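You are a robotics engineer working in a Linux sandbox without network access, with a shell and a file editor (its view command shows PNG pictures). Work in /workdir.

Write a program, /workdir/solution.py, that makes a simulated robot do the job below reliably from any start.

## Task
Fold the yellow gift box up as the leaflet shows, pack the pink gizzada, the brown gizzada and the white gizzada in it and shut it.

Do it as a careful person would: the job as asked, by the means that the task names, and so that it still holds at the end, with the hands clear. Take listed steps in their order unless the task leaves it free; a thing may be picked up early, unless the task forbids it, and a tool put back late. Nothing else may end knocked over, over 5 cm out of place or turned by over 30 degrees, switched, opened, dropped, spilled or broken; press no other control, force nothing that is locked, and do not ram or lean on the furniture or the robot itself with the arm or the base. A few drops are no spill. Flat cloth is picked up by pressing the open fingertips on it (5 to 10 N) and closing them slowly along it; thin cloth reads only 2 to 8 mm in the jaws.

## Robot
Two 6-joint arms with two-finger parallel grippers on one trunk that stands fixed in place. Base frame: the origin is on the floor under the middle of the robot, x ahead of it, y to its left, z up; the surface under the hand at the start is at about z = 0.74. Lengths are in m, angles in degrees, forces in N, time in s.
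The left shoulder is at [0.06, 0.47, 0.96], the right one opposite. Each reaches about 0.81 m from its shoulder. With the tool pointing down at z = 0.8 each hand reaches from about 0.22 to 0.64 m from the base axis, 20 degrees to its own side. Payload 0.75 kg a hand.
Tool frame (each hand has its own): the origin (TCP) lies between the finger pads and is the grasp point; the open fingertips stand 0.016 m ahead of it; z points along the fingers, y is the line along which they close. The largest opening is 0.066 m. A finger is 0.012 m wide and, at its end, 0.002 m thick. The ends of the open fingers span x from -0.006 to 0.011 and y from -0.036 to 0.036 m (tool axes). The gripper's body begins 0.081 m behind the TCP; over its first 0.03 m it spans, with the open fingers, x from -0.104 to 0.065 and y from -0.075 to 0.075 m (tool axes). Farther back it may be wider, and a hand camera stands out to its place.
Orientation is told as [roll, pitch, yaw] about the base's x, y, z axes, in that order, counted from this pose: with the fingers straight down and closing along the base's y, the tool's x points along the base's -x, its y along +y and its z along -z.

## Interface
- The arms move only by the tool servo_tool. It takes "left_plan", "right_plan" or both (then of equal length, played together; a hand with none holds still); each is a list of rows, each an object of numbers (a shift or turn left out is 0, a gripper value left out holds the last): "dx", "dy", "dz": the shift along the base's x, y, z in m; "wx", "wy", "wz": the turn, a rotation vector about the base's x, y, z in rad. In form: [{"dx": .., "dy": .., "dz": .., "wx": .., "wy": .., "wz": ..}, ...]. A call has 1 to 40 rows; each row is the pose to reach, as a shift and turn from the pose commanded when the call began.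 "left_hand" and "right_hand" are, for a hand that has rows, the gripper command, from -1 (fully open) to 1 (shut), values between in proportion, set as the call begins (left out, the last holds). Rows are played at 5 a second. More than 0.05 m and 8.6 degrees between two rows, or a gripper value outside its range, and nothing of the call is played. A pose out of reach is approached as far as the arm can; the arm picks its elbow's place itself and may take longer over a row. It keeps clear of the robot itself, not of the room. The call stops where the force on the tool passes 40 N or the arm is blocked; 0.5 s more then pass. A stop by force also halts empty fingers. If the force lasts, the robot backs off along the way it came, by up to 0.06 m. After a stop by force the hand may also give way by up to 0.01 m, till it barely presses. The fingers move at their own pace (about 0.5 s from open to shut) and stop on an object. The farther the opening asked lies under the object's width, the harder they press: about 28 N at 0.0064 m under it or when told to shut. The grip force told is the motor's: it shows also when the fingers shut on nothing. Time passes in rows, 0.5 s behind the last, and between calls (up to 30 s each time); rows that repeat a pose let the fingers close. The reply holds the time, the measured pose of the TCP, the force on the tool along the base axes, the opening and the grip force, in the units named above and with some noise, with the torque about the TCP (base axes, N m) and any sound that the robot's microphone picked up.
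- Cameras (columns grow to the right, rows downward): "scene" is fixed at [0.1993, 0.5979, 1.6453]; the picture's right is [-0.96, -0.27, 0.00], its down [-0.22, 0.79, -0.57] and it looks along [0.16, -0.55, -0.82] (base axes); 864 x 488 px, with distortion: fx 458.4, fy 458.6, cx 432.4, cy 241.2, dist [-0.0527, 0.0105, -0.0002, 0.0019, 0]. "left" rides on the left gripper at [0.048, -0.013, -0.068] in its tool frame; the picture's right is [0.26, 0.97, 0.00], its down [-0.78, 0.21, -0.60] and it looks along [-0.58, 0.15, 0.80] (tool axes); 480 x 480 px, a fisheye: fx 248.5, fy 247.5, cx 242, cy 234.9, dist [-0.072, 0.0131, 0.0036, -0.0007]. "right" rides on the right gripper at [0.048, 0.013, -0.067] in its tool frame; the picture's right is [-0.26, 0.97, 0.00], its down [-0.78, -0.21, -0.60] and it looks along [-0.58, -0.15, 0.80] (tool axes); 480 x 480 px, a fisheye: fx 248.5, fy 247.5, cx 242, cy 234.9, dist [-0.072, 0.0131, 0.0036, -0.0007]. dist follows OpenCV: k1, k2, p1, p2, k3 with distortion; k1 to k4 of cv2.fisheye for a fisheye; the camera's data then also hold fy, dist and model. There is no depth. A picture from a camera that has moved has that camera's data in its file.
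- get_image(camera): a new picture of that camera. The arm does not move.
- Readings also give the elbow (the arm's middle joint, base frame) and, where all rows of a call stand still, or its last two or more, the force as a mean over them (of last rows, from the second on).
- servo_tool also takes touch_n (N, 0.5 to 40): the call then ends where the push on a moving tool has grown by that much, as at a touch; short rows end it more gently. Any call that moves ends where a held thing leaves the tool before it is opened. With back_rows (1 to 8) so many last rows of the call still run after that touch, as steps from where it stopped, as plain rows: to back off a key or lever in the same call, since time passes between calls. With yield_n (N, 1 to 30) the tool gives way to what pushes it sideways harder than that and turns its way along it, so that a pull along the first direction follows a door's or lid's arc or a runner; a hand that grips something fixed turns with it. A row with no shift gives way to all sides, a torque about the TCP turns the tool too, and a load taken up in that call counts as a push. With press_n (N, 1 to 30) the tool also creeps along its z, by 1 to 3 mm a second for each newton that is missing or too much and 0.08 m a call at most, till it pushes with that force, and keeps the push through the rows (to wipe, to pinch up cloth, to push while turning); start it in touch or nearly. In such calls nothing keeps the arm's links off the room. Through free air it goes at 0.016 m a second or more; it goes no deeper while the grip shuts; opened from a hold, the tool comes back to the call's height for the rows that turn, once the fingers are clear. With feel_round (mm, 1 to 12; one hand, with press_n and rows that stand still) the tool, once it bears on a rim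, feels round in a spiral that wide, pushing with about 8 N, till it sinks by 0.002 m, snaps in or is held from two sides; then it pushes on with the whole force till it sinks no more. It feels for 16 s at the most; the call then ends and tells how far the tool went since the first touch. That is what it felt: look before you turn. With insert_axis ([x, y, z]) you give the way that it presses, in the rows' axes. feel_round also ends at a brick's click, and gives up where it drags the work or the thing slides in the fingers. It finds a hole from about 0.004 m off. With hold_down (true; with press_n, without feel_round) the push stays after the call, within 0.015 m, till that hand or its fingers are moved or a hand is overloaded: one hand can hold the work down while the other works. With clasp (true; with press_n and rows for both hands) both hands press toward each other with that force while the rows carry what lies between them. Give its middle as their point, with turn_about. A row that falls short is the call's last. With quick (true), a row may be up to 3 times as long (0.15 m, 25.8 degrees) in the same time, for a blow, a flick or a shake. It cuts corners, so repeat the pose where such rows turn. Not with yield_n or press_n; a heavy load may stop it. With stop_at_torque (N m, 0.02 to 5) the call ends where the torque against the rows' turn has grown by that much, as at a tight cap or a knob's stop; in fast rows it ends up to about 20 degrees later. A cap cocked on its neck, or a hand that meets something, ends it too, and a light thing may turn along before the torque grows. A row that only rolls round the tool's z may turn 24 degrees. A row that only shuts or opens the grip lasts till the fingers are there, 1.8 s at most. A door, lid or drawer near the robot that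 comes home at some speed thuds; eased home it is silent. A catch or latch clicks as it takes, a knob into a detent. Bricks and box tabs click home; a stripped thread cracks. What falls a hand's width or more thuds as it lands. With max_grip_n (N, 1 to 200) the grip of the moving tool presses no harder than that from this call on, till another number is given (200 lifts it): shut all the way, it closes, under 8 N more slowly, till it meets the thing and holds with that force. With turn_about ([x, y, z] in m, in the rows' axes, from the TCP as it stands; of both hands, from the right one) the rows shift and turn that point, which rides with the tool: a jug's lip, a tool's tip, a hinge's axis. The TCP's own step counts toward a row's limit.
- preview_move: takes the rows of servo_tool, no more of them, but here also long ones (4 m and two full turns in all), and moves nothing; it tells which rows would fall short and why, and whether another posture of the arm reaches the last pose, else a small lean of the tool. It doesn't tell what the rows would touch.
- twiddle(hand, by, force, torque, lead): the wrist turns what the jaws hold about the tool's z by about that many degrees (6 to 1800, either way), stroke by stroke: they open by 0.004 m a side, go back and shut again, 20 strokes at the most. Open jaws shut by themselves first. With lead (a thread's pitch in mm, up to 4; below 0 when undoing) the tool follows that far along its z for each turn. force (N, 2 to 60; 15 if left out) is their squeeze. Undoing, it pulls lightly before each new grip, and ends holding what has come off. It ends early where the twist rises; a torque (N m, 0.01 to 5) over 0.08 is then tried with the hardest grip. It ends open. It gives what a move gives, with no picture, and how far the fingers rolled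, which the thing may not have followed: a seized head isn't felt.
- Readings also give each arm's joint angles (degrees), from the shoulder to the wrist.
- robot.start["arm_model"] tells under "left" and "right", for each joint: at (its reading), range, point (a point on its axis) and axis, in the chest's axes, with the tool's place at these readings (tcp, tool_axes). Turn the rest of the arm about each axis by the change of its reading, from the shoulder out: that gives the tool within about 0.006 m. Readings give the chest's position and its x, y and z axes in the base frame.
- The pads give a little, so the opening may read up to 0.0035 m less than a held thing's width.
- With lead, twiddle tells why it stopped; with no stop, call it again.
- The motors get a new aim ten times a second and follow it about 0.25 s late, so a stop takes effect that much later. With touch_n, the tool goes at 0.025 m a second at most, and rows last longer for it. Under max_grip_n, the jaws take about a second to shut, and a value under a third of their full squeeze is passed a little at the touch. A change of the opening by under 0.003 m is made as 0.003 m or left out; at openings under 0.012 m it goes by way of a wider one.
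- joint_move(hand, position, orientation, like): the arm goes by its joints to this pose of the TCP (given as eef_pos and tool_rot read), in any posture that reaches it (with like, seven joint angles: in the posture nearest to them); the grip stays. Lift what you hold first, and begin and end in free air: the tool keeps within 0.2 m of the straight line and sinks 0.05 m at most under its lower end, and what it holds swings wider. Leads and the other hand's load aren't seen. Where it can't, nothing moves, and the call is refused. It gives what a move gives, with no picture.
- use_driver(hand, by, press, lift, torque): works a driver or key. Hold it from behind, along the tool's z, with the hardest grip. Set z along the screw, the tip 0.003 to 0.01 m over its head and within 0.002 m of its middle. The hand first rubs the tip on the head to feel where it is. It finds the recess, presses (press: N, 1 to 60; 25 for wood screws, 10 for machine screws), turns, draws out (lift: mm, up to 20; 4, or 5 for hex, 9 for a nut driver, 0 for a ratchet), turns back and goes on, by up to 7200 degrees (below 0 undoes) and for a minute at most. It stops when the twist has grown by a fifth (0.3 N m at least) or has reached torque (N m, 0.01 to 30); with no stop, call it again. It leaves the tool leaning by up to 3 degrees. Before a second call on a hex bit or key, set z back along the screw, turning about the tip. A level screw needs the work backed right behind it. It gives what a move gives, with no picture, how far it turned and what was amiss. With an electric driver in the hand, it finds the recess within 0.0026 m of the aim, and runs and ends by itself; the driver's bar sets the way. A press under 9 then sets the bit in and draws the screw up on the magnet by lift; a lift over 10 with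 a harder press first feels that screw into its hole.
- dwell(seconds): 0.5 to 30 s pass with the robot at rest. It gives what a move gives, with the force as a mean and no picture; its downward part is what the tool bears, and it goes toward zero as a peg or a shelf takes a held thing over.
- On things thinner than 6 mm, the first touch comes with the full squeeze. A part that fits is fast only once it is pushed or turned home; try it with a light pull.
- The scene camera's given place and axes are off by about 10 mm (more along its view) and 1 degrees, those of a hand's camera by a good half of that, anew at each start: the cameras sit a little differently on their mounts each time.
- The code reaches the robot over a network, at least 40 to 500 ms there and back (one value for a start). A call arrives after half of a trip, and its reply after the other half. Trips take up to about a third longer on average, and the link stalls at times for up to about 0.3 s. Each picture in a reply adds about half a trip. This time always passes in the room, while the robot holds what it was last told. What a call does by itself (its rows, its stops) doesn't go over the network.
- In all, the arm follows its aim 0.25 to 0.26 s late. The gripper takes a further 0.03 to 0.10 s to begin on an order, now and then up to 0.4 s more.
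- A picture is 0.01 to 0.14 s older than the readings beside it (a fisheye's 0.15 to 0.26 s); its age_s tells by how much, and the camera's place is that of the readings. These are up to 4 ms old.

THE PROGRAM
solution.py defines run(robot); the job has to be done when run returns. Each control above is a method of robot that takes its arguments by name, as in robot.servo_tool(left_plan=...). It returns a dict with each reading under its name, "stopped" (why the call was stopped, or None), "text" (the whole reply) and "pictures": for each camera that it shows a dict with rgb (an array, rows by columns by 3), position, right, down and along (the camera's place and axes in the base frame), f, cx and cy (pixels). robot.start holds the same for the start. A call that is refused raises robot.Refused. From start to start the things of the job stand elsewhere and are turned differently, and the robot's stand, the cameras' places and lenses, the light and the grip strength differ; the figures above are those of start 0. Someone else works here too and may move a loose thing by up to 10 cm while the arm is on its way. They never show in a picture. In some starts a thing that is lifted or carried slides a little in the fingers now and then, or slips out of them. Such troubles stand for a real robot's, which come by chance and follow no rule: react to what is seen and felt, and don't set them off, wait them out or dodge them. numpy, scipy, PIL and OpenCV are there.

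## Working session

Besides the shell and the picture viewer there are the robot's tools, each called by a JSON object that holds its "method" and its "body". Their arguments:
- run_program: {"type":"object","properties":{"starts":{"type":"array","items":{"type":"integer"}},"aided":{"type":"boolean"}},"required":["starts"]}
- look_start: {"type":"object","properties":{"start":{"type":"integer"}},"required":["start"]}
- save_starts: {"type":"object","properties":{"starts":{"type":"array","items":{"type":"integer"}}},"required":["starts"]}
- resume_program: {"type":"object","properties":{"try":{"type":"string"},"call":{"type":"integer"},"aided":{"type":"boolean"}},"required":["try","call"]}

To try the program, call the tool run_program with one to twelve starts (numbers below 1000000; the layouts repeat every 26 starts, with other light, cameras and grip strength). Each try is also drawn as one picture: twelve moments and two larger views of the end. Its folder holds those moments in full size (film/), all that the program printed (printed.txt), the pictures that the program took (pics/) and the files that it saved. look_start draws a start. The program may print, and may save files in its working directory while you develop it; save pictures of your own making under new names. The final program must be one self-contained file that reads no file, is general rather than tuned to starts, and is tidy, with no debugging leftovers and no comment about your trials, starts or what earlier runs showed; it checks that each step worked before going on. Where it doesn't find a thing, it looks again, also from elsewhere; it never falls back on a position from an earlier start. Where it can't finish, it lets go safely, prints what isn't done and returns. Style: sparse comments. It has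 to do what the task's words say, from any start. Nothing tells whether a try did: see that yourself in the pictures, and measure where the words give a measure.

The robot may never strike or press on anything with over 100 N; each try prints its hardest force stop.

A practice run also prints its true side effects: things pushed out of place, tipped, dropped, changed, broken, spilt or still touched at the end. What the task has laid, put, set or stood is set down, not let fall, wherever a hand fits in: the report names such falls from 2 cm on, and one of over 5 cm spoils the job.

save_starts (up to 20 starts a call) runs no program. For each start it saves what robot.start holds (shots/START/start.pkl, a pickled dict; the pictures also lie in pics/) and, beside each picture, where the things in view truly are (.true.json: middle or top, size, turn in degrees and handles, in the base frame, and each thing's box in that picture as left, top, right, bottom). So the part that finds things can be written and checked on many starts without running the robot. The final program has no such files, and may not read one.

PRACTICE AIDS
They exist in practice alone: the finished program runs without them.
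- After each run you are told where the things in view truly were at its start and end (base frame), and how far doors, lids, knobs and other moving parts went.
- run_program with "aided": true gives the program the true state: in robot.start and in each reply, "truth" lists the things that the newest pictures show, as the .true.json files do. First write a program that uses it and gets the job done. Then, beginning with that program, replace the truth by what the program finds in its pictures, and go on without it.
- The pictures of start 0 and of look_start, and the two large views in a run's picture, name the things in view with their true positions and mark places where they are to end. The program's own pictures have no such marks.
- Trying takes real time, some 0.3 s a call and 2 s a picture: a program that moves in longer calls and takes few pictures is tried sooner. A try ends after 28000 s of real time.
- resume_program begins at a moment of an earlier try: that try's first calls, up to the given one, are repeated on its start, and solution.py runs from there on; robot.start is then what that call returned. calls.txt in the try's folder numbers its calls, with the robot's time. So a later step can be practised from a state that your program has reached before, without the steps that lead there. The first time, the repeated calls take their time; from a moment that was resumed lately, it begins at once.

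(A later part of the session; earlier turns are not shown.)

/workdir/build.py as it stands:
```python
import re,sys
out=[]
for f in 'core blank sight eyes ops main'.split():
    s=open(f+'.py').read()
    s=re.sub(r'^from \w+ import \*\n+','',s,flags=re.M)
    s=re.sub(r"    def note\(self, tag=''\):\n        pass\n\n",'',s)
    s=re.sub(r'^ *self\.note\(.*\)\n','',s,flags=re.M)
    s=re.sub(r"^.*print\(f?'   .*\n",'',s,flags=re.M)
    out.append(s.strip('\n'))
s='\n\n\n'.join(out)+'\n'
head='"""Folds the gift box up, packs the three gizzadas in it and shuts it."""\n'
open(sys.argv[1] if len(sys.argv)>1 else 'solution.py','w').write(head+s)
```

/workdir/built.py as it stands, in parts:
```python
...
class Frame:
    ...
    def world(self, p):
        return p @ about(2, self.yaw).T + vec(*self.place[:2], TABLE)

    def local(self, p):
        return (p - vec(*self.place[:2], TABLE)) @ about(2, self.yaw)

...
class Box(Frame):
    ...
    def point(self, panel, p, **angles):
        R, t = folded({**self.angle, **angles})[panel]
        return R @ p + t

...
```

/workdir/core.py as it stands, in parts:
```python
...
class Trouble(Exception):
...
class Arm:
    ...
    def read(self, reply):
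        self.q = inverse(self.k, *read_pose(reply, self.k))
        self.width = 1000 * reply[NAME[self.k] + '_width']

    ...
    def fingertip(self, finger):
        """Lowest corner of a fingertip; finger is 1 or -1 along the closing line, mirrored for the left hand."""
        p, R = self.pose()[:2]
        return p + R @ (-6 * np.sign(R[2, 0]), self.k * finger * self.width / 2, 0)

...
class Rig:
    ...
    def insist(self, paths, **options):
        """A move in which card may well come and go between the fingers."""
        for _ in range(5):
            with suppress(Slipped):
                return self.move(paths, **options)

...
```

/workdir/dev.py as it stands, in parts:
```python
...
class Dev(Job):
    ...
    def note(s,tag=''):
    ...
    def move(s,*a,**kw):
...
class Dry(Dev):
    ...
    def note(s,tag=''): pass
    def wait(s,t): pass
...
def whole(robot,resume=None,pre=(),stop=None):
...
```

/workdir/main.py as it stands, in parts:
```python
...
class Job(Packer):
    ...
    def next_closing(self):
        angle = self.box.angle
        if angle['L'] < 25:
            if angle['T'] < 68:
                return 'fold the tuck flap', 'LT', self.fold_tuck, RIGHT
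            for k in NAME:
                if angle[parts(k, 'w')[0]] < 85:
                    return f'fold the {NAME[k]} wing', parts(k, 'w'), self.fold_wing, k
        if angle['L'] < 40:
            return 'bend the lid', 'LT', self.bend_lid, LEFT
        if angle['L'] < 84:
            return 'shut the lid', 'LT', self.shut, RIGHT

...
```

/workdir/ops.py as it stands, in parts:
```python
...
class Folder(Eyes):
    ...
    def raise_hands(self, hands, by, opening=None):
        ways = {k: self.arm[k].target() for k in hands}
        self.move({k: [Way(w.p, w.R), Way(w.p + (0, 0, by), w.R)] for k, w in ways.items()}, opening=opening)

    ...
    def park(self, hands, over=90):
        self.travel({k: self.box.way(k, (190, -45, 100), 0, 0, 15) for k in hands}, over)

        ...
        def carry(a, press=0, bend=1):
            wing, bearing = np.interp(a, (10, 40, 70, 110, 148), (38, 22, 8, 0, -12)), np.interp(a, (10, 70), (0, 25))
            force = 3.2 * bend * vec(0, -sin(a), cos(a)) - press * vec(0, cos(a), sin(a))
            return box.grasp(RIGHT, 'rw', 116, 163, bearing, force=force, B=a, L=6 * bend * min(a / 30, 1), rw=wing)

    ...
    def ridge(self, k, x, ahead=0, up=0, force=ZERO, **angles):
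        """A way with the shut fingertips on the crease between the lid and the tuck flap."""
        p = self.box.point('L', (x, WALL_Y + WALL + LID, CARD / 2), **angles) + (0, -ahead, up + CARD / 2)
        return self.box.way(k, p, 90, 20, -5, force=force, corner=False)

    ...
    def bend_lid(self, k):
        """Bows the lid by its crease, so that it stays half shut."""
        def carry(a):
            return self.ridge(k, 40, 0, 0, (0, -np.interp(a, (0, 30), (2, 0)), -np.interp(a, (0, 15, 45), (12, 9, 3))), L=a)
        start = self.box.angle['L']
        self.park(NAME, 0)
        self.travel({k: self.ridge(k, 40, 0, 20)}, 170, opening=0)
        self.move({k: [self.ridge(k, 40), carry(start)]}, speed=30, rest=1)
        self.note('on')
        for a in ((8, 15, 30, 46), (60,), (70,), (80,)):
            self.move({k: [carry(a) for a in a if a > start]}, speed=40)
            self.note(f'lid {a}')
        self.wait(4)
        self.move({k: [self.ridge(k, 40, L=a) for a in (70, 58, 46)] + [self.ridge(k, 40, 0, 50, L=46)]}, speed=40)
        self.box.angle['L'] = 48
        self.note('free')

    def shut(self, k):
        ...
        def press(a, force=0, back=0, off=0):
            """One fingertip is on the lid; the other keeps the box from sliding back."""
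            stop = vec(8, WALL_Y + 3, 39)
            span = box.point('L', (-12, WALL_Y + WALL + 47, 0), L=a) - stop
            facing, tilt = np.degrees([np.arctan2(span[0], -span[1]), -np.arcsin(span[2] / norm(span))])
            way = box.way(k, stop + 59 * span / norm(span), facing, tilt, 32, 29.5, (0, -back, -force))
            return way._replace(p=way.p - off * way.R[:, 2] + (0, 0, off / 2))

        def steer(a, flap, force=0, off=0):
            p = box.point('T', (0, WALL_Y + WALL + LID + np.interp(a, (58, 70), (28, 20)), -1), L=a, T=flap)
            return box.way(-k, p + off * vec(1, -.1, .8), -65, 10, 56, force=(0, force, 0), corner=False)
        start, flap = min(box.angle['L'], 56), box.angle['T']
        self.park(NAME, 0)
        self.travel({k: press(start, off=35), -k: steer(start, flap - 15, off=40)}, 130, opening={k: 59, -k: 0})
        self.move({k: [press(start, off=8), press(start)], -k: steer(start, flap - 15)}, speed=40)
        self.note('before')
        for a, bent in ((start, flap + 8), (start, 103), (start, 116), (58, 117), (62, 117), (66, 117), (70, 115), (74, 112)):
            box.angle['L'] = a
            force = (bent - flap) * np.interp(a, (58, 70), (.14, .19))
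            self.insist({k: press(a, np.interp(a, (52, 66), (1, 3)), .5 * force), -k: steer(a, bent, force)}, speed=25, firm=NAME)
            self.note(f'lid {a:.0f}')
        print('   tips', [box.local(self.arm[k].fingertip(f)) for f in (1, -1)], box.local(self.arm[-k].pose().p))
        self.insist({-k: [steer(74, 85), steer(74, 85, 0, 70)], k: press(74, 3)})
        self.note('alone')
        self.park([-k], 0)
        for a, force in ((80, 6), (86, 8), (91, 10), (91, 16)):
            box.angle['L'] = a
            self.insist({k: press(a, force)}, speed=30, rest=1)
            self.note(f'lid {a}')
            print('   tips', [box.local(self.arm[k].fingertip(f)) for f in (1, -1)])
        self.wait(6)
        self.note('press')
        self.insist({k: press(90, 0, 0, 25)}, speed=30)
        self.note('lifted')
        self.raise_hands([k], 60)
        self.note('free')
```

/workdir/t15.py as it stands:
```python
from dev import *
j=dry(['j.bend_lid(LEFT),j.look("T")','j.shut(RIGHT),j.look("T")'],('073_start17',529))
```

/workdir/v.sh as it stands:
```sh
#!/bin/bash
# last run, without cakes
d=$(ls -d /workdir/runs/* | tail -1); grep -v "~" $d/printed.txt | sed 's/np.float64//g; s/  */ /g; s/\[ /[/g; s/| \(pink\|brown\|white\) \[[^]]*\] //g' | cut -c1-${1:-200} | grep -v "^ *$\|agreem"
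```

```bash
cd /workdir && ./v.sh
```

```text
532 on | l [-39 49 151] e[1 -1 1] w0 g17 | r [184 -47 101] e[0 -2 -1] w66 g0 | box d[-2.1 -3.8] -0.1 B=90 T=94 li=99 lo=90 lt=80 lw=98 ri=95 ro=89 rt=84 rw=98
533 lid (8, 15, 30, 46) | l [-39 -20 124] e[1 0 3] w0 g17 | box d[-2.1 -3.8] -0.1 B=92 F=90 L=41 T=84
534 lid (60,) | l [-37 -37 101] e[3 -3 0] w0 g18 | box d[-1.3 -2.8] -0.1 L=59
535 lid (70,) | l [-37 -45 84] e[3 -3 -1] w0 g18 | box d[-1.3 -2.8] -0.1 L=69
536 lid (80,) | l [-37 -49 68] e[3 -3 -1] w0 g18 | box d[-1.3 -2.8] -0.1 L=79 T=78
538 free | l [-41 -20 170] e[-1 0 0] w0 g18 | box d[-1.3 -2.4] -0.3 L=46 T=76
542 looked | l [-140 16 209] e[0 -1 1] w66 g0 | r [139 19 208] e[0 0 0] w66 g0 | box d[-1.8 -4.3] -0.1 
 seen [398.1 13.6 -90.4] L=46/46 T=77/76 lo=86/90 rw=89/98 ro=85/89 rt=78/84 ri=99/95
545 before | l [0 -52 107] e[0 0 -2] w0 g20 | r [-5 41 64] e[0 1 2] w59 g0 | box d[-1.8 -4.3] -0.1 
546 lid 46 | l [1 -46 100] e[1 1 1] w0 g19 | box d[-2.1 -4. ] -0.1 L=48 T=84
547 lid 46 | l [-2 -39 93] e[-2 1 0] w0 g19 | box d[-2.9 -2.7] -0.4 L=50 T=100
548 lid 46 | l [2 -33 92] e[2 1 2] w0 g19 | box d[-2.6 -2.8] -0.3 T=114
549 lid 58 | l [-4 -37 70] e[-4 4 -1] w0 g19 | r [-3 40 60] e[3 3 1] w59 g0 | box d[-1. -0.4] 0.9 B=90 L=61 T=119
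550 lid 62 | l [-4 -39 66] e[-4 3 -1] w0 g20 | r [-3 38 58] e[3 3 0] w59 g0 | box d[-1. -0.3] 0.9 L=66
551 lid 66 | l [-3 -42 62] e[-3 1 -2] w0 g19 | r [-3 37 55] e[3 2 -1] w59 g0 | box d[-1.7 -0.4] 0.8 L=71
552 lid 70 | l [-2 -44 59] e[-2 1 -1] w0 g19 | r [-5 35 55] e[1 2 0] w59 g0 | box d[-2.7 -0.6] 0.7 L=73 T=115
553 lid 74 | l [-1 -46 51] e[-1 1 -2] w0 g19 | r [-6 34 54] e[0 1 0] w59 g0 | box d[-3.7 -1. ] 0.9 L=77 T=112
 tips [array([-11.7, 5.4, 62.1]), array([8.2, 55.6, 39.3])] [-1.4 -45.7 50.9]
554 alone | l [-69 -62 111] e[1 0 -1] w0 g20 | box d[-3.6 -3.5] 1.0 T=100
556 lid 80 | l [-186 -45 102] e[-1 0 1] w0 g19 | r [-6 31 51] e[1 -1 0] w59 g0 | box d[-3.6 -3.5] 1.0 L=82 T=96
 tips [array([-11.4, 1.7, 57.1]), array([8.9, 54.1, 39. ])]
557 lid 86 | r [-6 30 47] e[1 0 -2] w59 g1 | box d[-3.5 -3.7] 1.2 L=90 T=89
 tips [array([-11.1, 0.9, 50.4]), array([9.1, 54.7, 37. ])]
558 lid 91 | r [-5 31 48] e[2 1 1] w59 g1 | box d[-3.1 -3.8] 1.1 
 tips [array([-10.9, 1.1, 49.6]), array([9.7, 55.6, 40.2])]
559 lid 91 | box d[-3.1 -3.8] 1.1 
 tips [array([-10.8, 1.1, 49.4]), array([9.4, 55.7, 40.7])]
560 press | box d[-3. -3.9] 1.1 
561 lifted | r [8 29 79] e[1 0 -2] w59 g0 | box d[4.7 -9.4] 0.8 
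562 free | r [8 30 140] e[1 1 0] w59 g0 | box d[4.7 -9.5] 0.7 
566 looked | l [-147 26 207] e[-1 0 -1] w66 g0 | r [133 23 207] e[0 0 -1] w66 g0 | box d[-1.8 -4.5] -0.2 
 seen [393.2 7.1 -89.5] L=89/91 T=73/88 rw=89/97 ro=85/89 rt=78/84 ri=99/95
== SUCCESS call 566 t 1120.0
566 | box d[-1.8 -4.5] -0.2 B=92 L=91 T=88 li=99 lo=90 lt=80 lw=98 ri=95 ro=89 rt=84 rw=97
```

```bash
cd /workdir && python3 - <<'E'
def sub(f,a,b):
    s=open(f).read(); assert s.count(a)==1,(f,a,s.count(a)); open(f,'w').write(s.replace(a,b))
sub('ops.py',"""        for a in ((8, 15, 30, 46), (60,), (70,), (80,)):
            self.move({k: [carry(a) for a in a if a > start]}, speed=40)
            self.note(f'lid {a}')
""","""        self.move({k: [carry(a) for a in (8, 15, 30, 46, 60, 70, 76) if a > start]}, speed=40)
        self.note('bowed')
""")
sub('ops.py',"[self.ridge(k, 40, L=a) for a in (70, 58, 46)] + [self.ridge(k, 40, 0, 50, L=46)]}, speed=40)\n        self.box.angle['L'] = 48","[self.ridge(k, 40, L=a) for a in (66, 55, 44)] + [self.ridge(k, 40, 0, 30, L=44)]}, speed=40)\n        self.box.angle['L'] = 44\n        self.park([k], 160)")
sub('ops.py',"min(box.angle['L'], 56), box.angle['T']","np.clip(box.angle['L'], 46, 56), box.angle['T']")
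sub('ops.py',"((start, flap + 8), (start, 103), (start, 116), (58, 117),","((start, flap + 8), (start, 103), (start, 116), (start / 2 + 29, 117), (58, 117),")
sub('ops.py',"""            print('   tips', [box.local(self.arm[k].fingertip(f)) for f in (1, -1)])
        self.wait(6)
        self.note('press')
        self.insist({k: press(90, 0, 0, 25)}, speed=30)
        self.note('lifted')
        self.raise_hands([k], 60)
""","""            print('   tips', [box.local(self.arm[k].fingertip(f)) for f in (1, -1)])
            if self.arm[k].fingertip(1)[2] > box.world(box.point('L', (0, WALL_Y + WALL + 47, 0)))[2] + 6:
                raise Trouble('the tuck flap has caught on the front wall')
        self.wait(4)
        self.note('press')
        rest = press(91)
        self.insist({k: [rest._replace(p=rest.p + (7, 0, up)) for up in (6, 70)]}, speed=40, opening=66)
""")
sub('main.py',"if angle['L'] < 40:","if angle['L'] < 37:")
E
python3 t15.py; cat > solution.py <<'E'
import sys; sys.path.insert(0,'/workdir')
from dev import *
def run(robot):
    whole(robot,resume=('073_start17',583))
E
```

```text
== dry j.bend_lid(LEFT),j.look("T") 536
   tips [array([-12.6,   5.7,  64.8]), array([ 8. , 54.6, 39. ])] [ -0.  -44.3  57.1]
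   ~ 549 L.body/stand=7
   ~ 550 R.f+/L=0 R.f-/L=0 R.f-/B=0
   tips [array([-12.9,   3.6,  60.2]), array([ 8. , 54.6, 39. ])]
   tips [array([-13.2,   2. ,  55.4]), array([ 8. , 54.6, 39. ])]
   tips [array([-13.5,   1. ,  51.2]), array([ 8. , 54.6, 39. ])]
   tips [array([-13.5,   1. ,  51.2]), array([ 8. , 54.6, 39. ])]
== dry j.shut(RIGHT),j.look("T") 556
```

{"method": "resume_program", "body": {"try": "073_start17", "call": 583, "aided": true}}

```text
start 17: the program ran to its end; ended at 1199 s after 24 calls; force stops 0; side effects: none; picture: runs/077_start17/film.png
truly, at the start (base frame, m): yellow gift box middle [0.44, -0.002, 0.741], turned 152.0 degrees; pink gizzada middle [0.33, 0.27, 0.749], turned -132.0 degrees; yellow gift box inside top [0.438, -0.005, 0.743], turned 152.0 degrees; brown gizzada middle [0.517, 0.205, 0.749], turned 45.0 degrees; white gizzada middle [0.56, -0.279, 0.749], turned -135.0 degrees; yellow gift box right front ear middle [0.363, 0.123, 0.741], turned to -0.0 degrees (shut 90.0, open 0.0); yellow gift box right inner wall middle [0.275, 0.085, 0.741], turned to 0.0 degrees (shut 90.0, open 0.0); yellow gift box lid middle [0.37, -0.134, 0.741], turned to -0.0 degrees (shut 90.0, open 0.0); yellow gift box right wall top middle [0.299, 0.073, 0.741], turned to 0.0 degrees (shut 90.0, open 0.0); yellow gift box tuck flap middle [0.337, -0.196, 0.741], turned to 0.0 degrees (shut 90.0, open 0.0); yellow gift box right outer wall middle [0.323, 0.06, 0.741], turned to -0.0 degrees (shut 90.0, open 0.0); yellow gift box right lid wing middle [0.269, -0.081, 0.741], turned to 0.0 degrees (shut 90.0, open 0.0); yellow gift box back wall middle [0.405, -0.069, 0.741], turned to -0.0 degrees (shut 90.0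, open 0.0); yellow gift box right back ear middle [0.293, -0.008, 0.741], turned to 0.0 degrees (shut 90.0, open 0.0); yellow gift box left lid wing middle [0.471, -0.188, 0.741], turned to 0.0 degrees (shut 90.0, open 0.0); yellow gift box front wall middle [0.475, 0.065, 0.741], turned to 0.0 degrees (shut 90.0, open 0.0)
truly, at the end (base frame, m): yellow gift box left wall top middle [0.396, 0.121, 0.79], turned to 79.8 degrees (shut 90.0, open 0.0); yellow gift box right wall top middle [0.399, -0.089, 0.79], turned to 83.9 degrees (shut 90.0, open 0.0); yellow gift box left lid wing middle [0.396, 0.111, 0.77], turned to 97.9 degrees (shut 90.0, open 0.0); yellow gift box left inner wall middle [0.396, 0.117, 0.767], turned to 99.2 degrees (shut 90.0, open 0.0); yellow gift box left outer wall middle [0.396, 0.125, 0.766], turned to 89.5 degrees (shut 90.0, open 0.0); yellow gift box right lid wing middle [0.399, -0.08, 0.77], turned to 94.7 degrees (shut 90.0, open 0.0); yellow gift box right outer wall middle [0.399, -0.093, 0.766], turned to 89.4 degrees (shut 90.0, open 0.0); yellow gift box right inner wall middle [0.399, -0.085, 0.767], turned to 95.2 degrees (shut 90.0, open 0.0); yellow gift box lid middle [0.398, 0.016, 0.787], turned to 91.2 degrees (shut 90.0, open 0.0); yellow gift box back wall middle [0.448, 0.017, 0.766], turned to 91.4 degrees (shut 90.0, open 0.0); yellow gift box front wall middle [0.346, 0.015, 0.765], turned to 89.1 degrees (shut 90.0, open 0.0); gift box leaflet middle [0.793, 0.08, 0.873], turned -87.0 degrees
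truly, parts that move: yellow gift box right front ear turns from 90 (shut) to 0 (open) degrees: -0 at the start, -0 to -0 on the way, -0 at the end; yellow gift box right inner wall turns from 90 (shut) to 0 (open) degrees: 0 at the start, 0 to 95.3 on the way, 95.2 at the end; yellow gift box lid turns from 90 (shut) to 0 (open) degrees: -0 at the start, -0 to 91.3 on the way, 91.2 at the end; yellow gift box right wall top turns from 90 (shut) to 0 (open) degrees: 0 at the start, 0 to 83.9 on the way, 83.9 at the end; yellow gift box tuck flap turns from 90 (shut) to 0 (open) degrees: 0 at the start, 0 to 127.3 on the way, 88.2 at the end; yellow gift box right outer wall turns from 90 (shut) to 0 (open) degrees: -0 at the start, -0 to 89.4 on the way, 89.4 at the end; yellow gift box right lid wing turns from 90 (shut) to 0 (open) degrees: 0 at the start, 0 to 97.5 on the way, 94.7 at the end; yellow gift box back wall turns from 90 (shut) to 0 (open) degrees: -0 at the start, -0 to 91.7 on the way, 91.4 at the end
```

```bash
cd /workdir && ./v.sh | head -60
```

```text
== shut the lid call 583 t 1154.0
586 before | l [1 -60 108] e[1 -1 1] w0 g17 | r [-4 40 62] e[2 2 1] w59 g0 | box d[-1.8 -4.1] 0.0 B=91 F=91 L=53 T=56 li=99 lo=89 lt=80 lw=98 ri=95 ro=89 rt=84 rw=96
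587 lid 52 | l [2 -54 98] e[2 3 2] w0 g18 | box d[-1.8 -3.9] 0.1 L=55 T=64
588 lid 52 | l [0 -42 87] e[0 1 4] w0 g18 | box d[-1.8 -3.8] -0.5 L=58 T=98
589 lid 52 | l [-3 -36 77] e[-3 2 -3] w0 g18 | box d[-1.7 -3.7] -0.5 T=125
590 lid 55 | l [-3 -34 74] e[-3 5 -2] w0 g18 | r [-3 38 62] e[2 0 2] w59 g0 | box d[0.4 -3. ] -0.4 T=127
591 lid 58 | l [-1 -35 74] e[-1 5 2] w0 g18 | r [-3 38 61] e[3 1 2] w59 g0 | box d[0.6 -2.2] -0.3 L=60
592 lid 62 | l [0 -37 71] e[0 4 3] w0 g18 | r [-4 38 59] e[1 2 2] w59 g0 | box d[-0.7 -0.4] -0.1 L=65 T=122
593 lid 66 | l [-2 -39 64] e[-2 4 0] w0 g18 | r [-5 37 58] e[1 3 1] w59 g0 | box d[-0.7 -0.4] -0.1 L=69
594 lid 70 | l [-3 -42 59] e[-3 2 -1] w0 g18 | r [-5 36 55] e[2 2 0] w59 g0 | box d[-0.8 -0.4] -0.1 L=73 T=116
595 lid 74 | l [-5 -46 51] e[-5 0 -3] w0 g18 | r [-5 34 53] e[2 1 0] w59 g1 | box d[-0.8 -0.4] -0.1 L=77 T=108
 tips [array([-10.4, 5.5, 62.1]), array([9.8, 56. , 38.8])] [-5.3 -46.3 50.9]
596 alone | l [-68 -61 111] e[2 2 -1] w0 g18 | box d[-2.2 -7.5] -0.2 T=100
598 lid 80 | l [-183 -43 101] e[2 2 0] w0 g18 | r [-7 29 50] e[0 -2 -2] w59 g1 | box d[-2.3 -7.4] -0.2 L=83 T=96 rw=95
 tips [array([-12.6, 0.4, 56.4]), array([7.3, 53. , 37.3])]
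599 lid 86 | r [-6 29 46] e[1 -1 -3] w59 g0 | box d[-1.9 -7.8] -0.3 F=89 L=91 T=88
 tips [array([-12. , -0.3, 49.8]), array([8.7, 53.4, 35.6])]
600 lid 91 | r [-6 29 48] e[1 0 1] w59 g0 | box d[-1.7 -7.8] -0.4 
 tips [array([-11.8, -0.2, 49.7]), array([8.9, 54.4, 40. ])]
601 lid 91 | box d[-1.7 -7.8] -0.4 
 tips [array([-11.8, -0.2, 49.6]), array([8.9, 54.5, 40.2])]
602 press | box d[-1.7 -7.8] -0.4 
603 free | r [-6 37 115] e[1 0 -2] w66 g0 | box d[-2. -9.4] -0.1 
607 looked | l [-138 26 208] e[2 -1 0] w66 g0 | r [143 24 208] e[3 0 0] w66 g0 | box d[-2.1 -4.1] 0.3 
 seen [401.6 14. -89.4] L=95/91 T=62/nan rw=89/95 ro=85/89 rt=78/84 ri=99/95
== SUCCESS call 607 t 1198.2
607 | box d[-2.1 -4.1] 0.3 B=91 F=89 L=91 li=99 lo=90 lt=80 lw=98 ri=95 ro=89 rt=84 rw=95
```

```bash
cd /workdir && sed -i "s/if angle\['L'\] < 84:/if angle['L'] < 82:/" main.py && for f in core blank sight eyes ops main dev; do cp $f.py old/${f}9.py; done && python3 build.py && python3 -c "import solution" && wc -l solution.py && grep -n "print" solution.py
```

```text
1511 solution.py
1487:            print(f'While trying to {self.task}: {trouble}.')
1508:        print('The box is folded, packed and shut.')
1511:        print(f'Not done: could not {job.task} ({trouble}), so the box is not folded, packed and shut.')
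```

{"method": "run_program", "body": {"starts": [38,49,28,32]}}

```text
start 38: the program ran to its end; ended at 1011 s after 577 calls; force stops 0; side effects: none; picture: runs/078_start38/film.png
truly, at the start (base frame, m): yellow gift box middle [0.445, 0.056, 0.741], turned 93.0 degrees; pink gizzada middle [0.34, 0.317, 0.749], turned 93.0 degrees; yellow gift box inside top [0.441, 0.055, 0.743], turned 93.0 degrees; brown gizzada middle [0.634, 0.149, 0.749], turned -64.0 degrees; white gizzada middle [0.48, -0.264, 0.749], turned -46.0 degrees; yellow gift box right lid wing middle [0.288, 0.161, 0.741], turned to 0.0 degrees (shut 90.0, open 0.0); yellow gift box right back ear middle [0.364, 0.178, 0.741], turned to 0.0 degrees (shut 90.0, open 0.0); yellow gift box left lid wing middle [0.301, -0.067, 0.741], turned to 0.0 degrees (shut 90.0, open 0.0); yellow gift box lid middle [0.296, 0.047, 0.741], turned to -0.0 degrees (shut 90.0, open 0.0); yellow gift box left back ear middle [0.378, -0.075, 0.741], turned to 0.0 degrees (shut 90.0, open 0.0); yellow gift box back wall middle [0.369, 0.051, 0.741], turned to -0.0 degrees (shut 90.0, open 0.0); yellow gift box right outer wall middle [0.437, 0.188, 0.741], turned to -0.0 degrees (shut 90.0, open 0.0); yellow gift box right wall top middle [0.436, 0.215, 0.741], turned to 0.0 degrees (shut 90.0, open 0.0); yellow gift box right inner wall middle [0.434, 0.242, 0.741], turned to 0.0 degrees (shut 90.0, open 0.0); yellow gift box tuck flap middle [0.225, 0.043, 0.741], turned to -0.0 degrees (shut 90.0, open 0.0); yellow gift box left outer wall middle [0.452, -0.077, 0.741], turned to -0.0 degrees (shut 90.0, open 0.0)
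truly, at the end (base frame, m): yellow gift box right wall top middle [0.402, -0.086, 0.79], turned to 82.5 degrees (shut 90.0, open 0.0); yellow gift box left wall top middle [0.396, 0.125, 0.79], turned to 81.9 degrees (shut 90.0, open 0.0); yellow gift box right lid wing middle [0.401, -0.075, 0.77], turned to 97.1 degrees (shut 90.0, open 0.0); yellow gift box left lid wing middle [0.397, 0.114, 0.77], turned to 97.2 degrees (shut 90.0, open 0.0); yellow gift box right outer wall middle [0.402, -0.089, 0.766], turned to 89.5 degrees (shut 90.0, open 0.0); yellow gift box right inner wall middle [0.401, -0.082, 0.767], turned to 96.6 degrees (shut 90.0, open 0.0); yellow gift box left inner wall middle [0.397, 0.121, 0.767], turned to 97.2 degrees (shut 90.0, open 0.0); yellow gift box left outer wall middle [0.396, 0.128, 0.766], turned to 89.5 degrees (shut 90.0, open 0.0); yellow gift box lid middle [0.399, 0.02, 0.787], turned to 91.1 degrees (shut 90.0, open 0.0); yellow gift box back wall middle [0.45, 0.021, 0.766], turned to 91.6 degrees (shut 90.0, open 0.0); yellow gift box front wall middle [0.347, 0.018, 0.765], turned to 88.9 degrees (shut 90.0, open 0.0)
truly, parts that move: yellow gift box right lid wing turns from 90 (shut) to 0 (open) degrees: 0 at the start, -12.1 to 172 on the way, 97.1 at the end; yellow gift box right back ear turns from 90 (shut) to 0 (open) degrees: 0 at the start, -62.4 to 172 on the way, 89.4 at the end; yellow gift box left lid wing turns from 90 (shut) to 0 (open) degrees: 0 at the start, -0.1 to 172 on the way, 97.2 at the end; yellow gift box lid turns from 90 (shut) to 0 (open) degrees: -0 at the start, -10.5 to 91.1 on the way, 91.1 at the end; yellow gift box left back ear turns from 90 (shut) to 0 (open) degrees: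 0 at the start, -62.4 to 172 on the way, 89.4 at the end; yellow gift box back wall turns from 90 (shut) to 0 (open) degrees: -0 at the start, -0 to 157.4 on the way, 91.6 at the end; yellow gift box right outer wall turns from 90 (shut) to 0 (open) degrees: -0 at the start, -1.8 to 90.7 on the way, 89.5 at the end; yellow gift box right wall top turns from 90 (shut) to 0 (open) degrees: 0 at the start, 0 to 99.1 on the way, 82.5 at the end
While trying to set the brown gizzada aside: the brown gizzada is no longer where it was.
The box is folded, packed and shut.

start 49: the program ran to its end; ended at 983 s after 575 calls; force stops 0; side effects: none; picture: runs/078_start49/film.png
truly, at the start (base frame, m): yellow gift box middle [0.499, 0.001, 0.741], turned 100.0 degrees; pink gizzada middle [0.361, 0.208, 0.749], turned 113.0 degrees; yellow gift box inside top [0.495, 0.0, 0.743], turned 100.0 degrees; brown gizzada middle [0.569, 0.221, 0.749], turned -52.0 degrees; white gizzada middle [0.436, -0.29, 0.749], turned -147.0 degrees; yellow gift box left lid wing middle [0.37, -0.137, 0.741], turned to 0.0 degrees (shut 90.0, open 0.0); yellow gift box left back ear middle [0.448, -0.137, 0.741], turned to 0.0 degrees (shut 90.0, open 0.0); yellow gift box left wall top middle [0.526, -0.157, 0.741], turned to 0.0 degrees (shut 90.0, open 0.0); yellow gift box left outer wall middle [0.522, -0.13, 0.741], turned to -0.0 degrees (shut 90.0, open 0.0); yellow gift box left inner wall middle [0.531, -0.183, 0.741], turned to 0.0 degrees (shut 90.0, open 0.0); yellow gift box lid middle [0.352, -0.025, 0.741], turned to -0.0 degrees (shut 90.0, open 0.0); yellow gift box tuck flap middle [0.282, -0.037, 0.741], turned to -0.0 degrees (shut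 90.0, open 0.0); yellow gift box back wall middle [0.424, -0.012, 0.741], turned to -0.0 degrees (shut 90.0, open 0.0); yellow gift box left front ear middle [0.594, -0.111, 0.741], turned to -0.0 degrees (shut 90.0, open 0.0); yellow gift box right lid wing middle [0.331, 0.087, 0.741], turned to 0.0 degrees (shut 90.0, open 0.0); yellow gift box right back ear middle [0.404, 0.113, 0.741], turned to 0.0 degrees (shut 90.0, open 0.0)
truly, at the end (base frame, m): yellow gift box left wall top middle [0.394, 0.125, 0.79], turned to 82.1 degrees (shut 90.0, open 0.0); yellow gift box right wall top middle [0.397, -0.086, 0.79], turned to 81.6 degrees (shut 90.0, open 0.0); yellow gift box left lid wing middle [0.394, 0.114, 0.77], turned to 96.6 degrees (shut 90.0, open 0.0); yellow gift box right lid wing middle [0.397, -0.076, 0.77], turned to 96.5 degrees (shut 90.0, open 0.0); yellow gift box left inner wall middle [0.394, 0.121, 0.767], turned to 97.0 degrees (shut 90.0, open 0.0); yellow gift box left outer wall middle [0.394, 0.128, 0.766], turned to 89.5 degrees (shut 90.0, open 0.0); yellow gift box right inner wall middle [0.397, -0.082, 0.767], turned to 97.4 degrees (shut 90.0, open 0.0); yellow gift box right outer wall middle [0.397, -0.089, 0.766], turned to 89.5 degrees (shut 90.0, open 0.0); yellow gift box lid middle [0.396, 0.019, 0.787], turned to 91.0 degrees (shut 90.0, open 0.0); yellow gift box back wall middle [0.446, 0.02, 0.766], turned to 91.6 degrees (shut 90.0, open 0.0); yellow gift box front wall middle [0.344, 0.019, 0.765], turned to 88.9 degrees (shut 90.0, open 0.0); yellow gift box tuck flap middle [0.347, 0.019, 0.764], turned to 88.4 degrees (shut 90.0, open 0.0); gift box leaflet middle [0.827, 0.014, 0.873], turned -104.0 degrees
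truly, parts that move: yellow gift box left lid wing turns from 90 (shut) to 0 (open) degrees: 0 at the start, 0 to 172 on the way, 96.6 at the end; yellow gift box left back ear turns from 90 (shut) to 0 (open) degrees: 0 at the start, -66.5 to 172 on the way, 89.5 at the end; yellow gift box left wall top turns from 90 (shut) to 0 (open) degrees: 0 at the start, 0 to 99.1 on the way, 82.1 at the end; yellow gift box left outer wall turns from 90 (shut) to 0 (open) degrees: -0 at the start, -0 to 90.8 on the way, 89.5 at the end; yellow gift box left inner wall turns from 90 (shut) to 0 (open) degrees: 0 at the start, 0 to 107.3 on the way, 97 at the end; yellow gift box lid turns from 90 (shut) to 0 (open) degrees: -0 at the start, -11.7 to 91.1 on the way, 91 at the end; yellow gift box tuck flap turns from 90 (shut) to 0 (open) degrees: -0 at the start, -0 to 140.1 on the way, 88.4 at the end; yellow gift box back wall turns from 90 (shut) to 0 (open) degrees: -0 at the start, -0 to 158.8 on the way, 91.6 at the end
The box is folded, packed and shut.

start 28: the program ran to its end; ended at 988 s after 548 calls; force stops 0; side effects: none; picture: runs/078_start28/film.png
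truly, at the start (base frame, m): yellow gift box middle [0.399, -0.086, 0.741], turned 7.0 degrees; pink gizzada middle [0.241, 0.223, 0.749], turned -154.0 degrees; yellow gift box inside top [0.398, -0.082, 0.743], turned 7.0 degrees; brown gizzada middle [0.341, 0.295, 0.749], turned 95.0 degrees; white gizzada middle [0.343, -0.37, 0.749], turned -149.0 degrees; yellow gift box tuck flap middle [0.372, 0.133, 0.741], turned to 0.0 degrees (shut 90.0, open 0.0); yellow gift box lid middle [0.38, 0.063, 0.741], turned to -0.0 degrees (shut 90.0, open 0.0); yellow gift box front wall middle [0.408, -0.16, 0.741], turned to 0.0 degrees (shut 90.0, open 0.0); yellow gift box left lid wing middle [0.267, 0.05, 0.741], turned to 0.0 degrees (shut 90.0, open 0.0); yellow gift box back wall middle [0.389, -0.011, 0.741], turned to -0.0 degrees (shut 90.0, open 0.0); yellow gift box left front ear middle [0.282, -0.175, 0.741], turned to -0.0 degrees (shut 90.0, open 0.0); yellow gift box right front ear middle [0.534, -0.144, 0.741], turned to -0.0 degrees (shut 90.0, open 0.0); yellow gift box left back ear middle [0.264, -0.028, 0.741], turned to 0.0 degrees (shut 90.0, open 0.0); yellow gift box right lid wing middle [0.493, 0.078, 0.741], turned to 0.0 degrees (shut 90.0, open 0.0); yellow gift box left outer wall middle [0.267, -0.102, 0.741], turned to -0.0 degrees (shut 90.0, open 0.0); yellow gift box right back ear middle [0.516, 0.004, 0.741], turned to 0.0 degrees (shut 90.0, open 0.0)
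truly, at the end (base frame, m): yellow gift box right wall top middle [0.403, -0.09, 0.79], turned to 79.6 degrees (shut 90.0, open 0.0); yellow gift box left wall top middle [0.403, 0.12, 0.79], turned to 80.0 degrees (shut 90.0, open 0.0); yellow gift box right lid wing middle [0.403, -0.08, 0.77], turned to 96.3 degrees (shut 90.0, open 0.0); yellow gift box right inner wall middle [0.403, -0.087, 0.767], turned to 99.4 degrees (shut 90.0, open 0.0); yellow gift box right outer wall middle [0.403, -0.094, 0.766], turned to 89.5 degrees (shut 90.0, open 0.0); yellow gift box left lid wing middle [0.403, 0.11, 0.77], turned to 97.2 degrees (shut 90.0, open 0.0); yellow gift box left inner wall middle [0.403, 0.116, 0.767], turned to 99.0 degrees (shut 90.0, open 0.0); yellow gift box left outer wall middle [0.403, 0.123, 0.766], turned to 89.5 degrees (shut 90.0, open 0.0); yellow gift box lid middle [0.403, 0.015, 0.787], turned to 91.1 degrees (shut 90.0, open 0.0); yellow gift box back wall middle [0.454, 0.015, 0.766], turned to 91.5 degrees (shut 90.0, open 0.0); yellow gift box tuck flap middle [0.354, 0.014, 0.764], turned to 88.4 degrees (shut 90.0, open 0.0); yellow gift box front wall middle [0.351, 0.015, 0.765], turned to 89.0 degrees (shut 90.0, open 0.0); gift box leaflet middle [0.728, -0.053, 0.873], turned -90.0 degrees
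truly, parts that move: yellow gift box tuck flap turns from 90 (shut) to 0 (open) degrees: 0 at the start, -0.1 to 139.4 on the way, 88.4 at the end; yellow gift box lid turns from 90 (shut) to 0 (open) degrees: -0 at the start, -0.3 to 91.1 on the way, 91.1 at the end; yellow gift box front wall turns from 90 (shut) to 0 (open) degrees: 0 at the start, 0 to 157.5 on the way, 89 at the end; yellow gift box left lid wing turns from 90 (shut) to 0 (open) degrees: 0 at the start, 0 to 172 on the way, 97.2 at the end; yellow gift box back wall turns from 90 (shut) to 0 (open) degrees: -0 at the start, -0 to 146.4 on the way, 91.5 at the end; yellow gift box left front ear turns from 90 (shut) to 0 (open) degrees: -0 at the start, -67.8 to 172 on the way, 89.4 at the end; yellow gift box right front ear turns from 90 (shut) to 0 (open) degrees: -0 at the start, -67.8 to 172 on the way, 89.5 at the end; yellow gift box left back ear turns from 90 (shut) to 0 (open) degrees: 0 at the start, -24 to 172 on the way, 89.5 at the end
The box is folded, packed and shut.

start 32: the program ran to its end; ended at 1126 s after 590 calls; force stops 0; side effects: none; picture: runs/078_start32/film.png
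truly, at the start (base frame, m): yellow gift box middle [0.395, -0.13, 0.741], turned -45.0 degrees; pink gizzada middle [0.292, 0.211, 0.749], turned 76.0 degrees; yellow gift box inside top [0.398, -0.127, 0.743], turned -45.0 degrees; brown gizzada middle [0.357, 0.322, 0.749], turned 76.0 degrees; white gizzada middle [0.425, -0.347, 0.749], turned -70.0 degrees; yellow gift box left inner wall middle [0.263, 0.001, 0.741], turned to 0.0 degrees (shut 90.0, open 0.0); yellow gift box front wall middle [0.342, -0.184, 0.741], turned to 0.0 degrees (shut 90.0, open 0.0); yellow gift box left wall top middle [0.281, -0.018, 0.741], turned to 0.0 degrees (shut 90.0, open 0.0); yellow gift box left back ear middle [0.357, 0.012, 0.741], turned to 0.0 degrees (shut 90.0, open 0.0); yellow gift box left outer wall middle [0.301, -0.037, 0.741], turned to -0.0 degrees (shut 90.0, open 0.0); yellow gift box left front ear middle [0.253, -0.093, 0.741], turned to -0.0 degrees (shut 90.0, open 0.0); yellow gift box left lid wing middle [0.42, 0.057, 0.741], turned to 0.0 degrees (shut 90.0, open 0.0); yellow gift box right front ear middle [0.433, -0.272, 0.741], turned to -0.0 degrees (shut 90.0, open 0.0); yellow gift box back wall middle [0.448, -0.076, 0.741], turned to -0.0 degrees (shut 90.0, open 0.0); yellow gift box right outer wall middle [0.489, -0.223, 0.741], turned to -0.0 degrees (shut 90.0, open 0.0); yellow gift box right wall top middle [0.509, -0.242, 0.741], turned to 0.0 degrees (shut 90.0, open 0.0)
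truly, at the end (base frame, m): yellow gift box right wall top middle [0.397, -0.085, 0.79], turned to 84.3 degrees (shut 90.0, open 0.0); yellow gift box left wall top middle [0.398, 0.126, 0.79], turned to 82.0 degrees (shut 90.0, open 0.0); yellow gift box right lid wing middle [0.397, -0.073, 0.77], turned to 99.9 degrees (shut 90.0, open 0.0); yellow gift box right outer wall middle [0.397, -0.088, 0.766], turned to 89.4 degrees (shut 90.0, open 0.0); yellow gift box right inner wall middle [0.397, -0.081, 0.767], turned to 94.7 degrees (shut 90.0, open 0.0); yellow gift box left lid wing middle [0.398, 0.116, 0.77], turned to 97.2 degrees (shut 90.0, open 0.0); yellow gift box left inner wall middle [0.398, 0.122, 0.767], turned to 97.1 degrees (shut 90.0, open 0.0); yellow gift box left outer wall middle [0.398, 0.129, 0.766], turned to 89.5 degrees (shut 90.0, open 0.0); yellow gift box lid middle [0.398, 0.021, 0.787], turned to 91.2 degrees (shut 90.0, open 0.0); yellow gift box back wall middle [0.449, 0.02, 0.766], turned to 91.5 degrees (shut 90.0, open 0.0); yellow gift box tuck flap middle [0.349, 0.021, 0.764], turned to 88.3 degrees (shut 90.0, open 0.0); yellow gift box front wall middle [0.346, 0.021, 0.765], turned to 89.0 degrees (shut 90.0, open 0.0); gift box leaflet middle [0.834, -0.03, 0.873], turned -90.0 degrees
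truly, parts that move: yellow gift box left inner wall turns from 90 (shut) to 0 (open) degrees: 0 at the start, 0 to 109.2 on the way, 97.1 at the end; yellow gift box front wall turns from 90 (shut) to 0 (open) degrees: 0 at the start, 0 to 157.9 on the way, 89 at the end; yellow gift box left wall top turns from 90 (shut) to 0 (open) degrees: 0 at the start, 0 to 99.2 on the way, 82 at the end; yellow gift box left back ear turns from 90 (shut) to 0 (open) degrees: 0 at the start, -60.1 to 172 on the way, 89.4 at the end; yellow gift box left outer wall turns from 90 (shut) to 0 (open) degrees: -0 at the start, -0 to 90.7 on the way, 89.5 at the end; yellow gift box left front ear turns from 90 (shut) to 0 (open) degrees: -0 at the start, -69.3 to 172 on the way, 89.4 at the end; yellow gift box left lid wing turns from 90 (shut) to 0 (open) degrees: 0 at the start, 0 to 172 on the way, 97.2 at the end; yellow gift box right front ear turns from 90 (shut) to 0 (open) degrees: -0 at the start, -69.3 to 172 on the way, 89.4 at the end
The box is folded, packed and shut.
```

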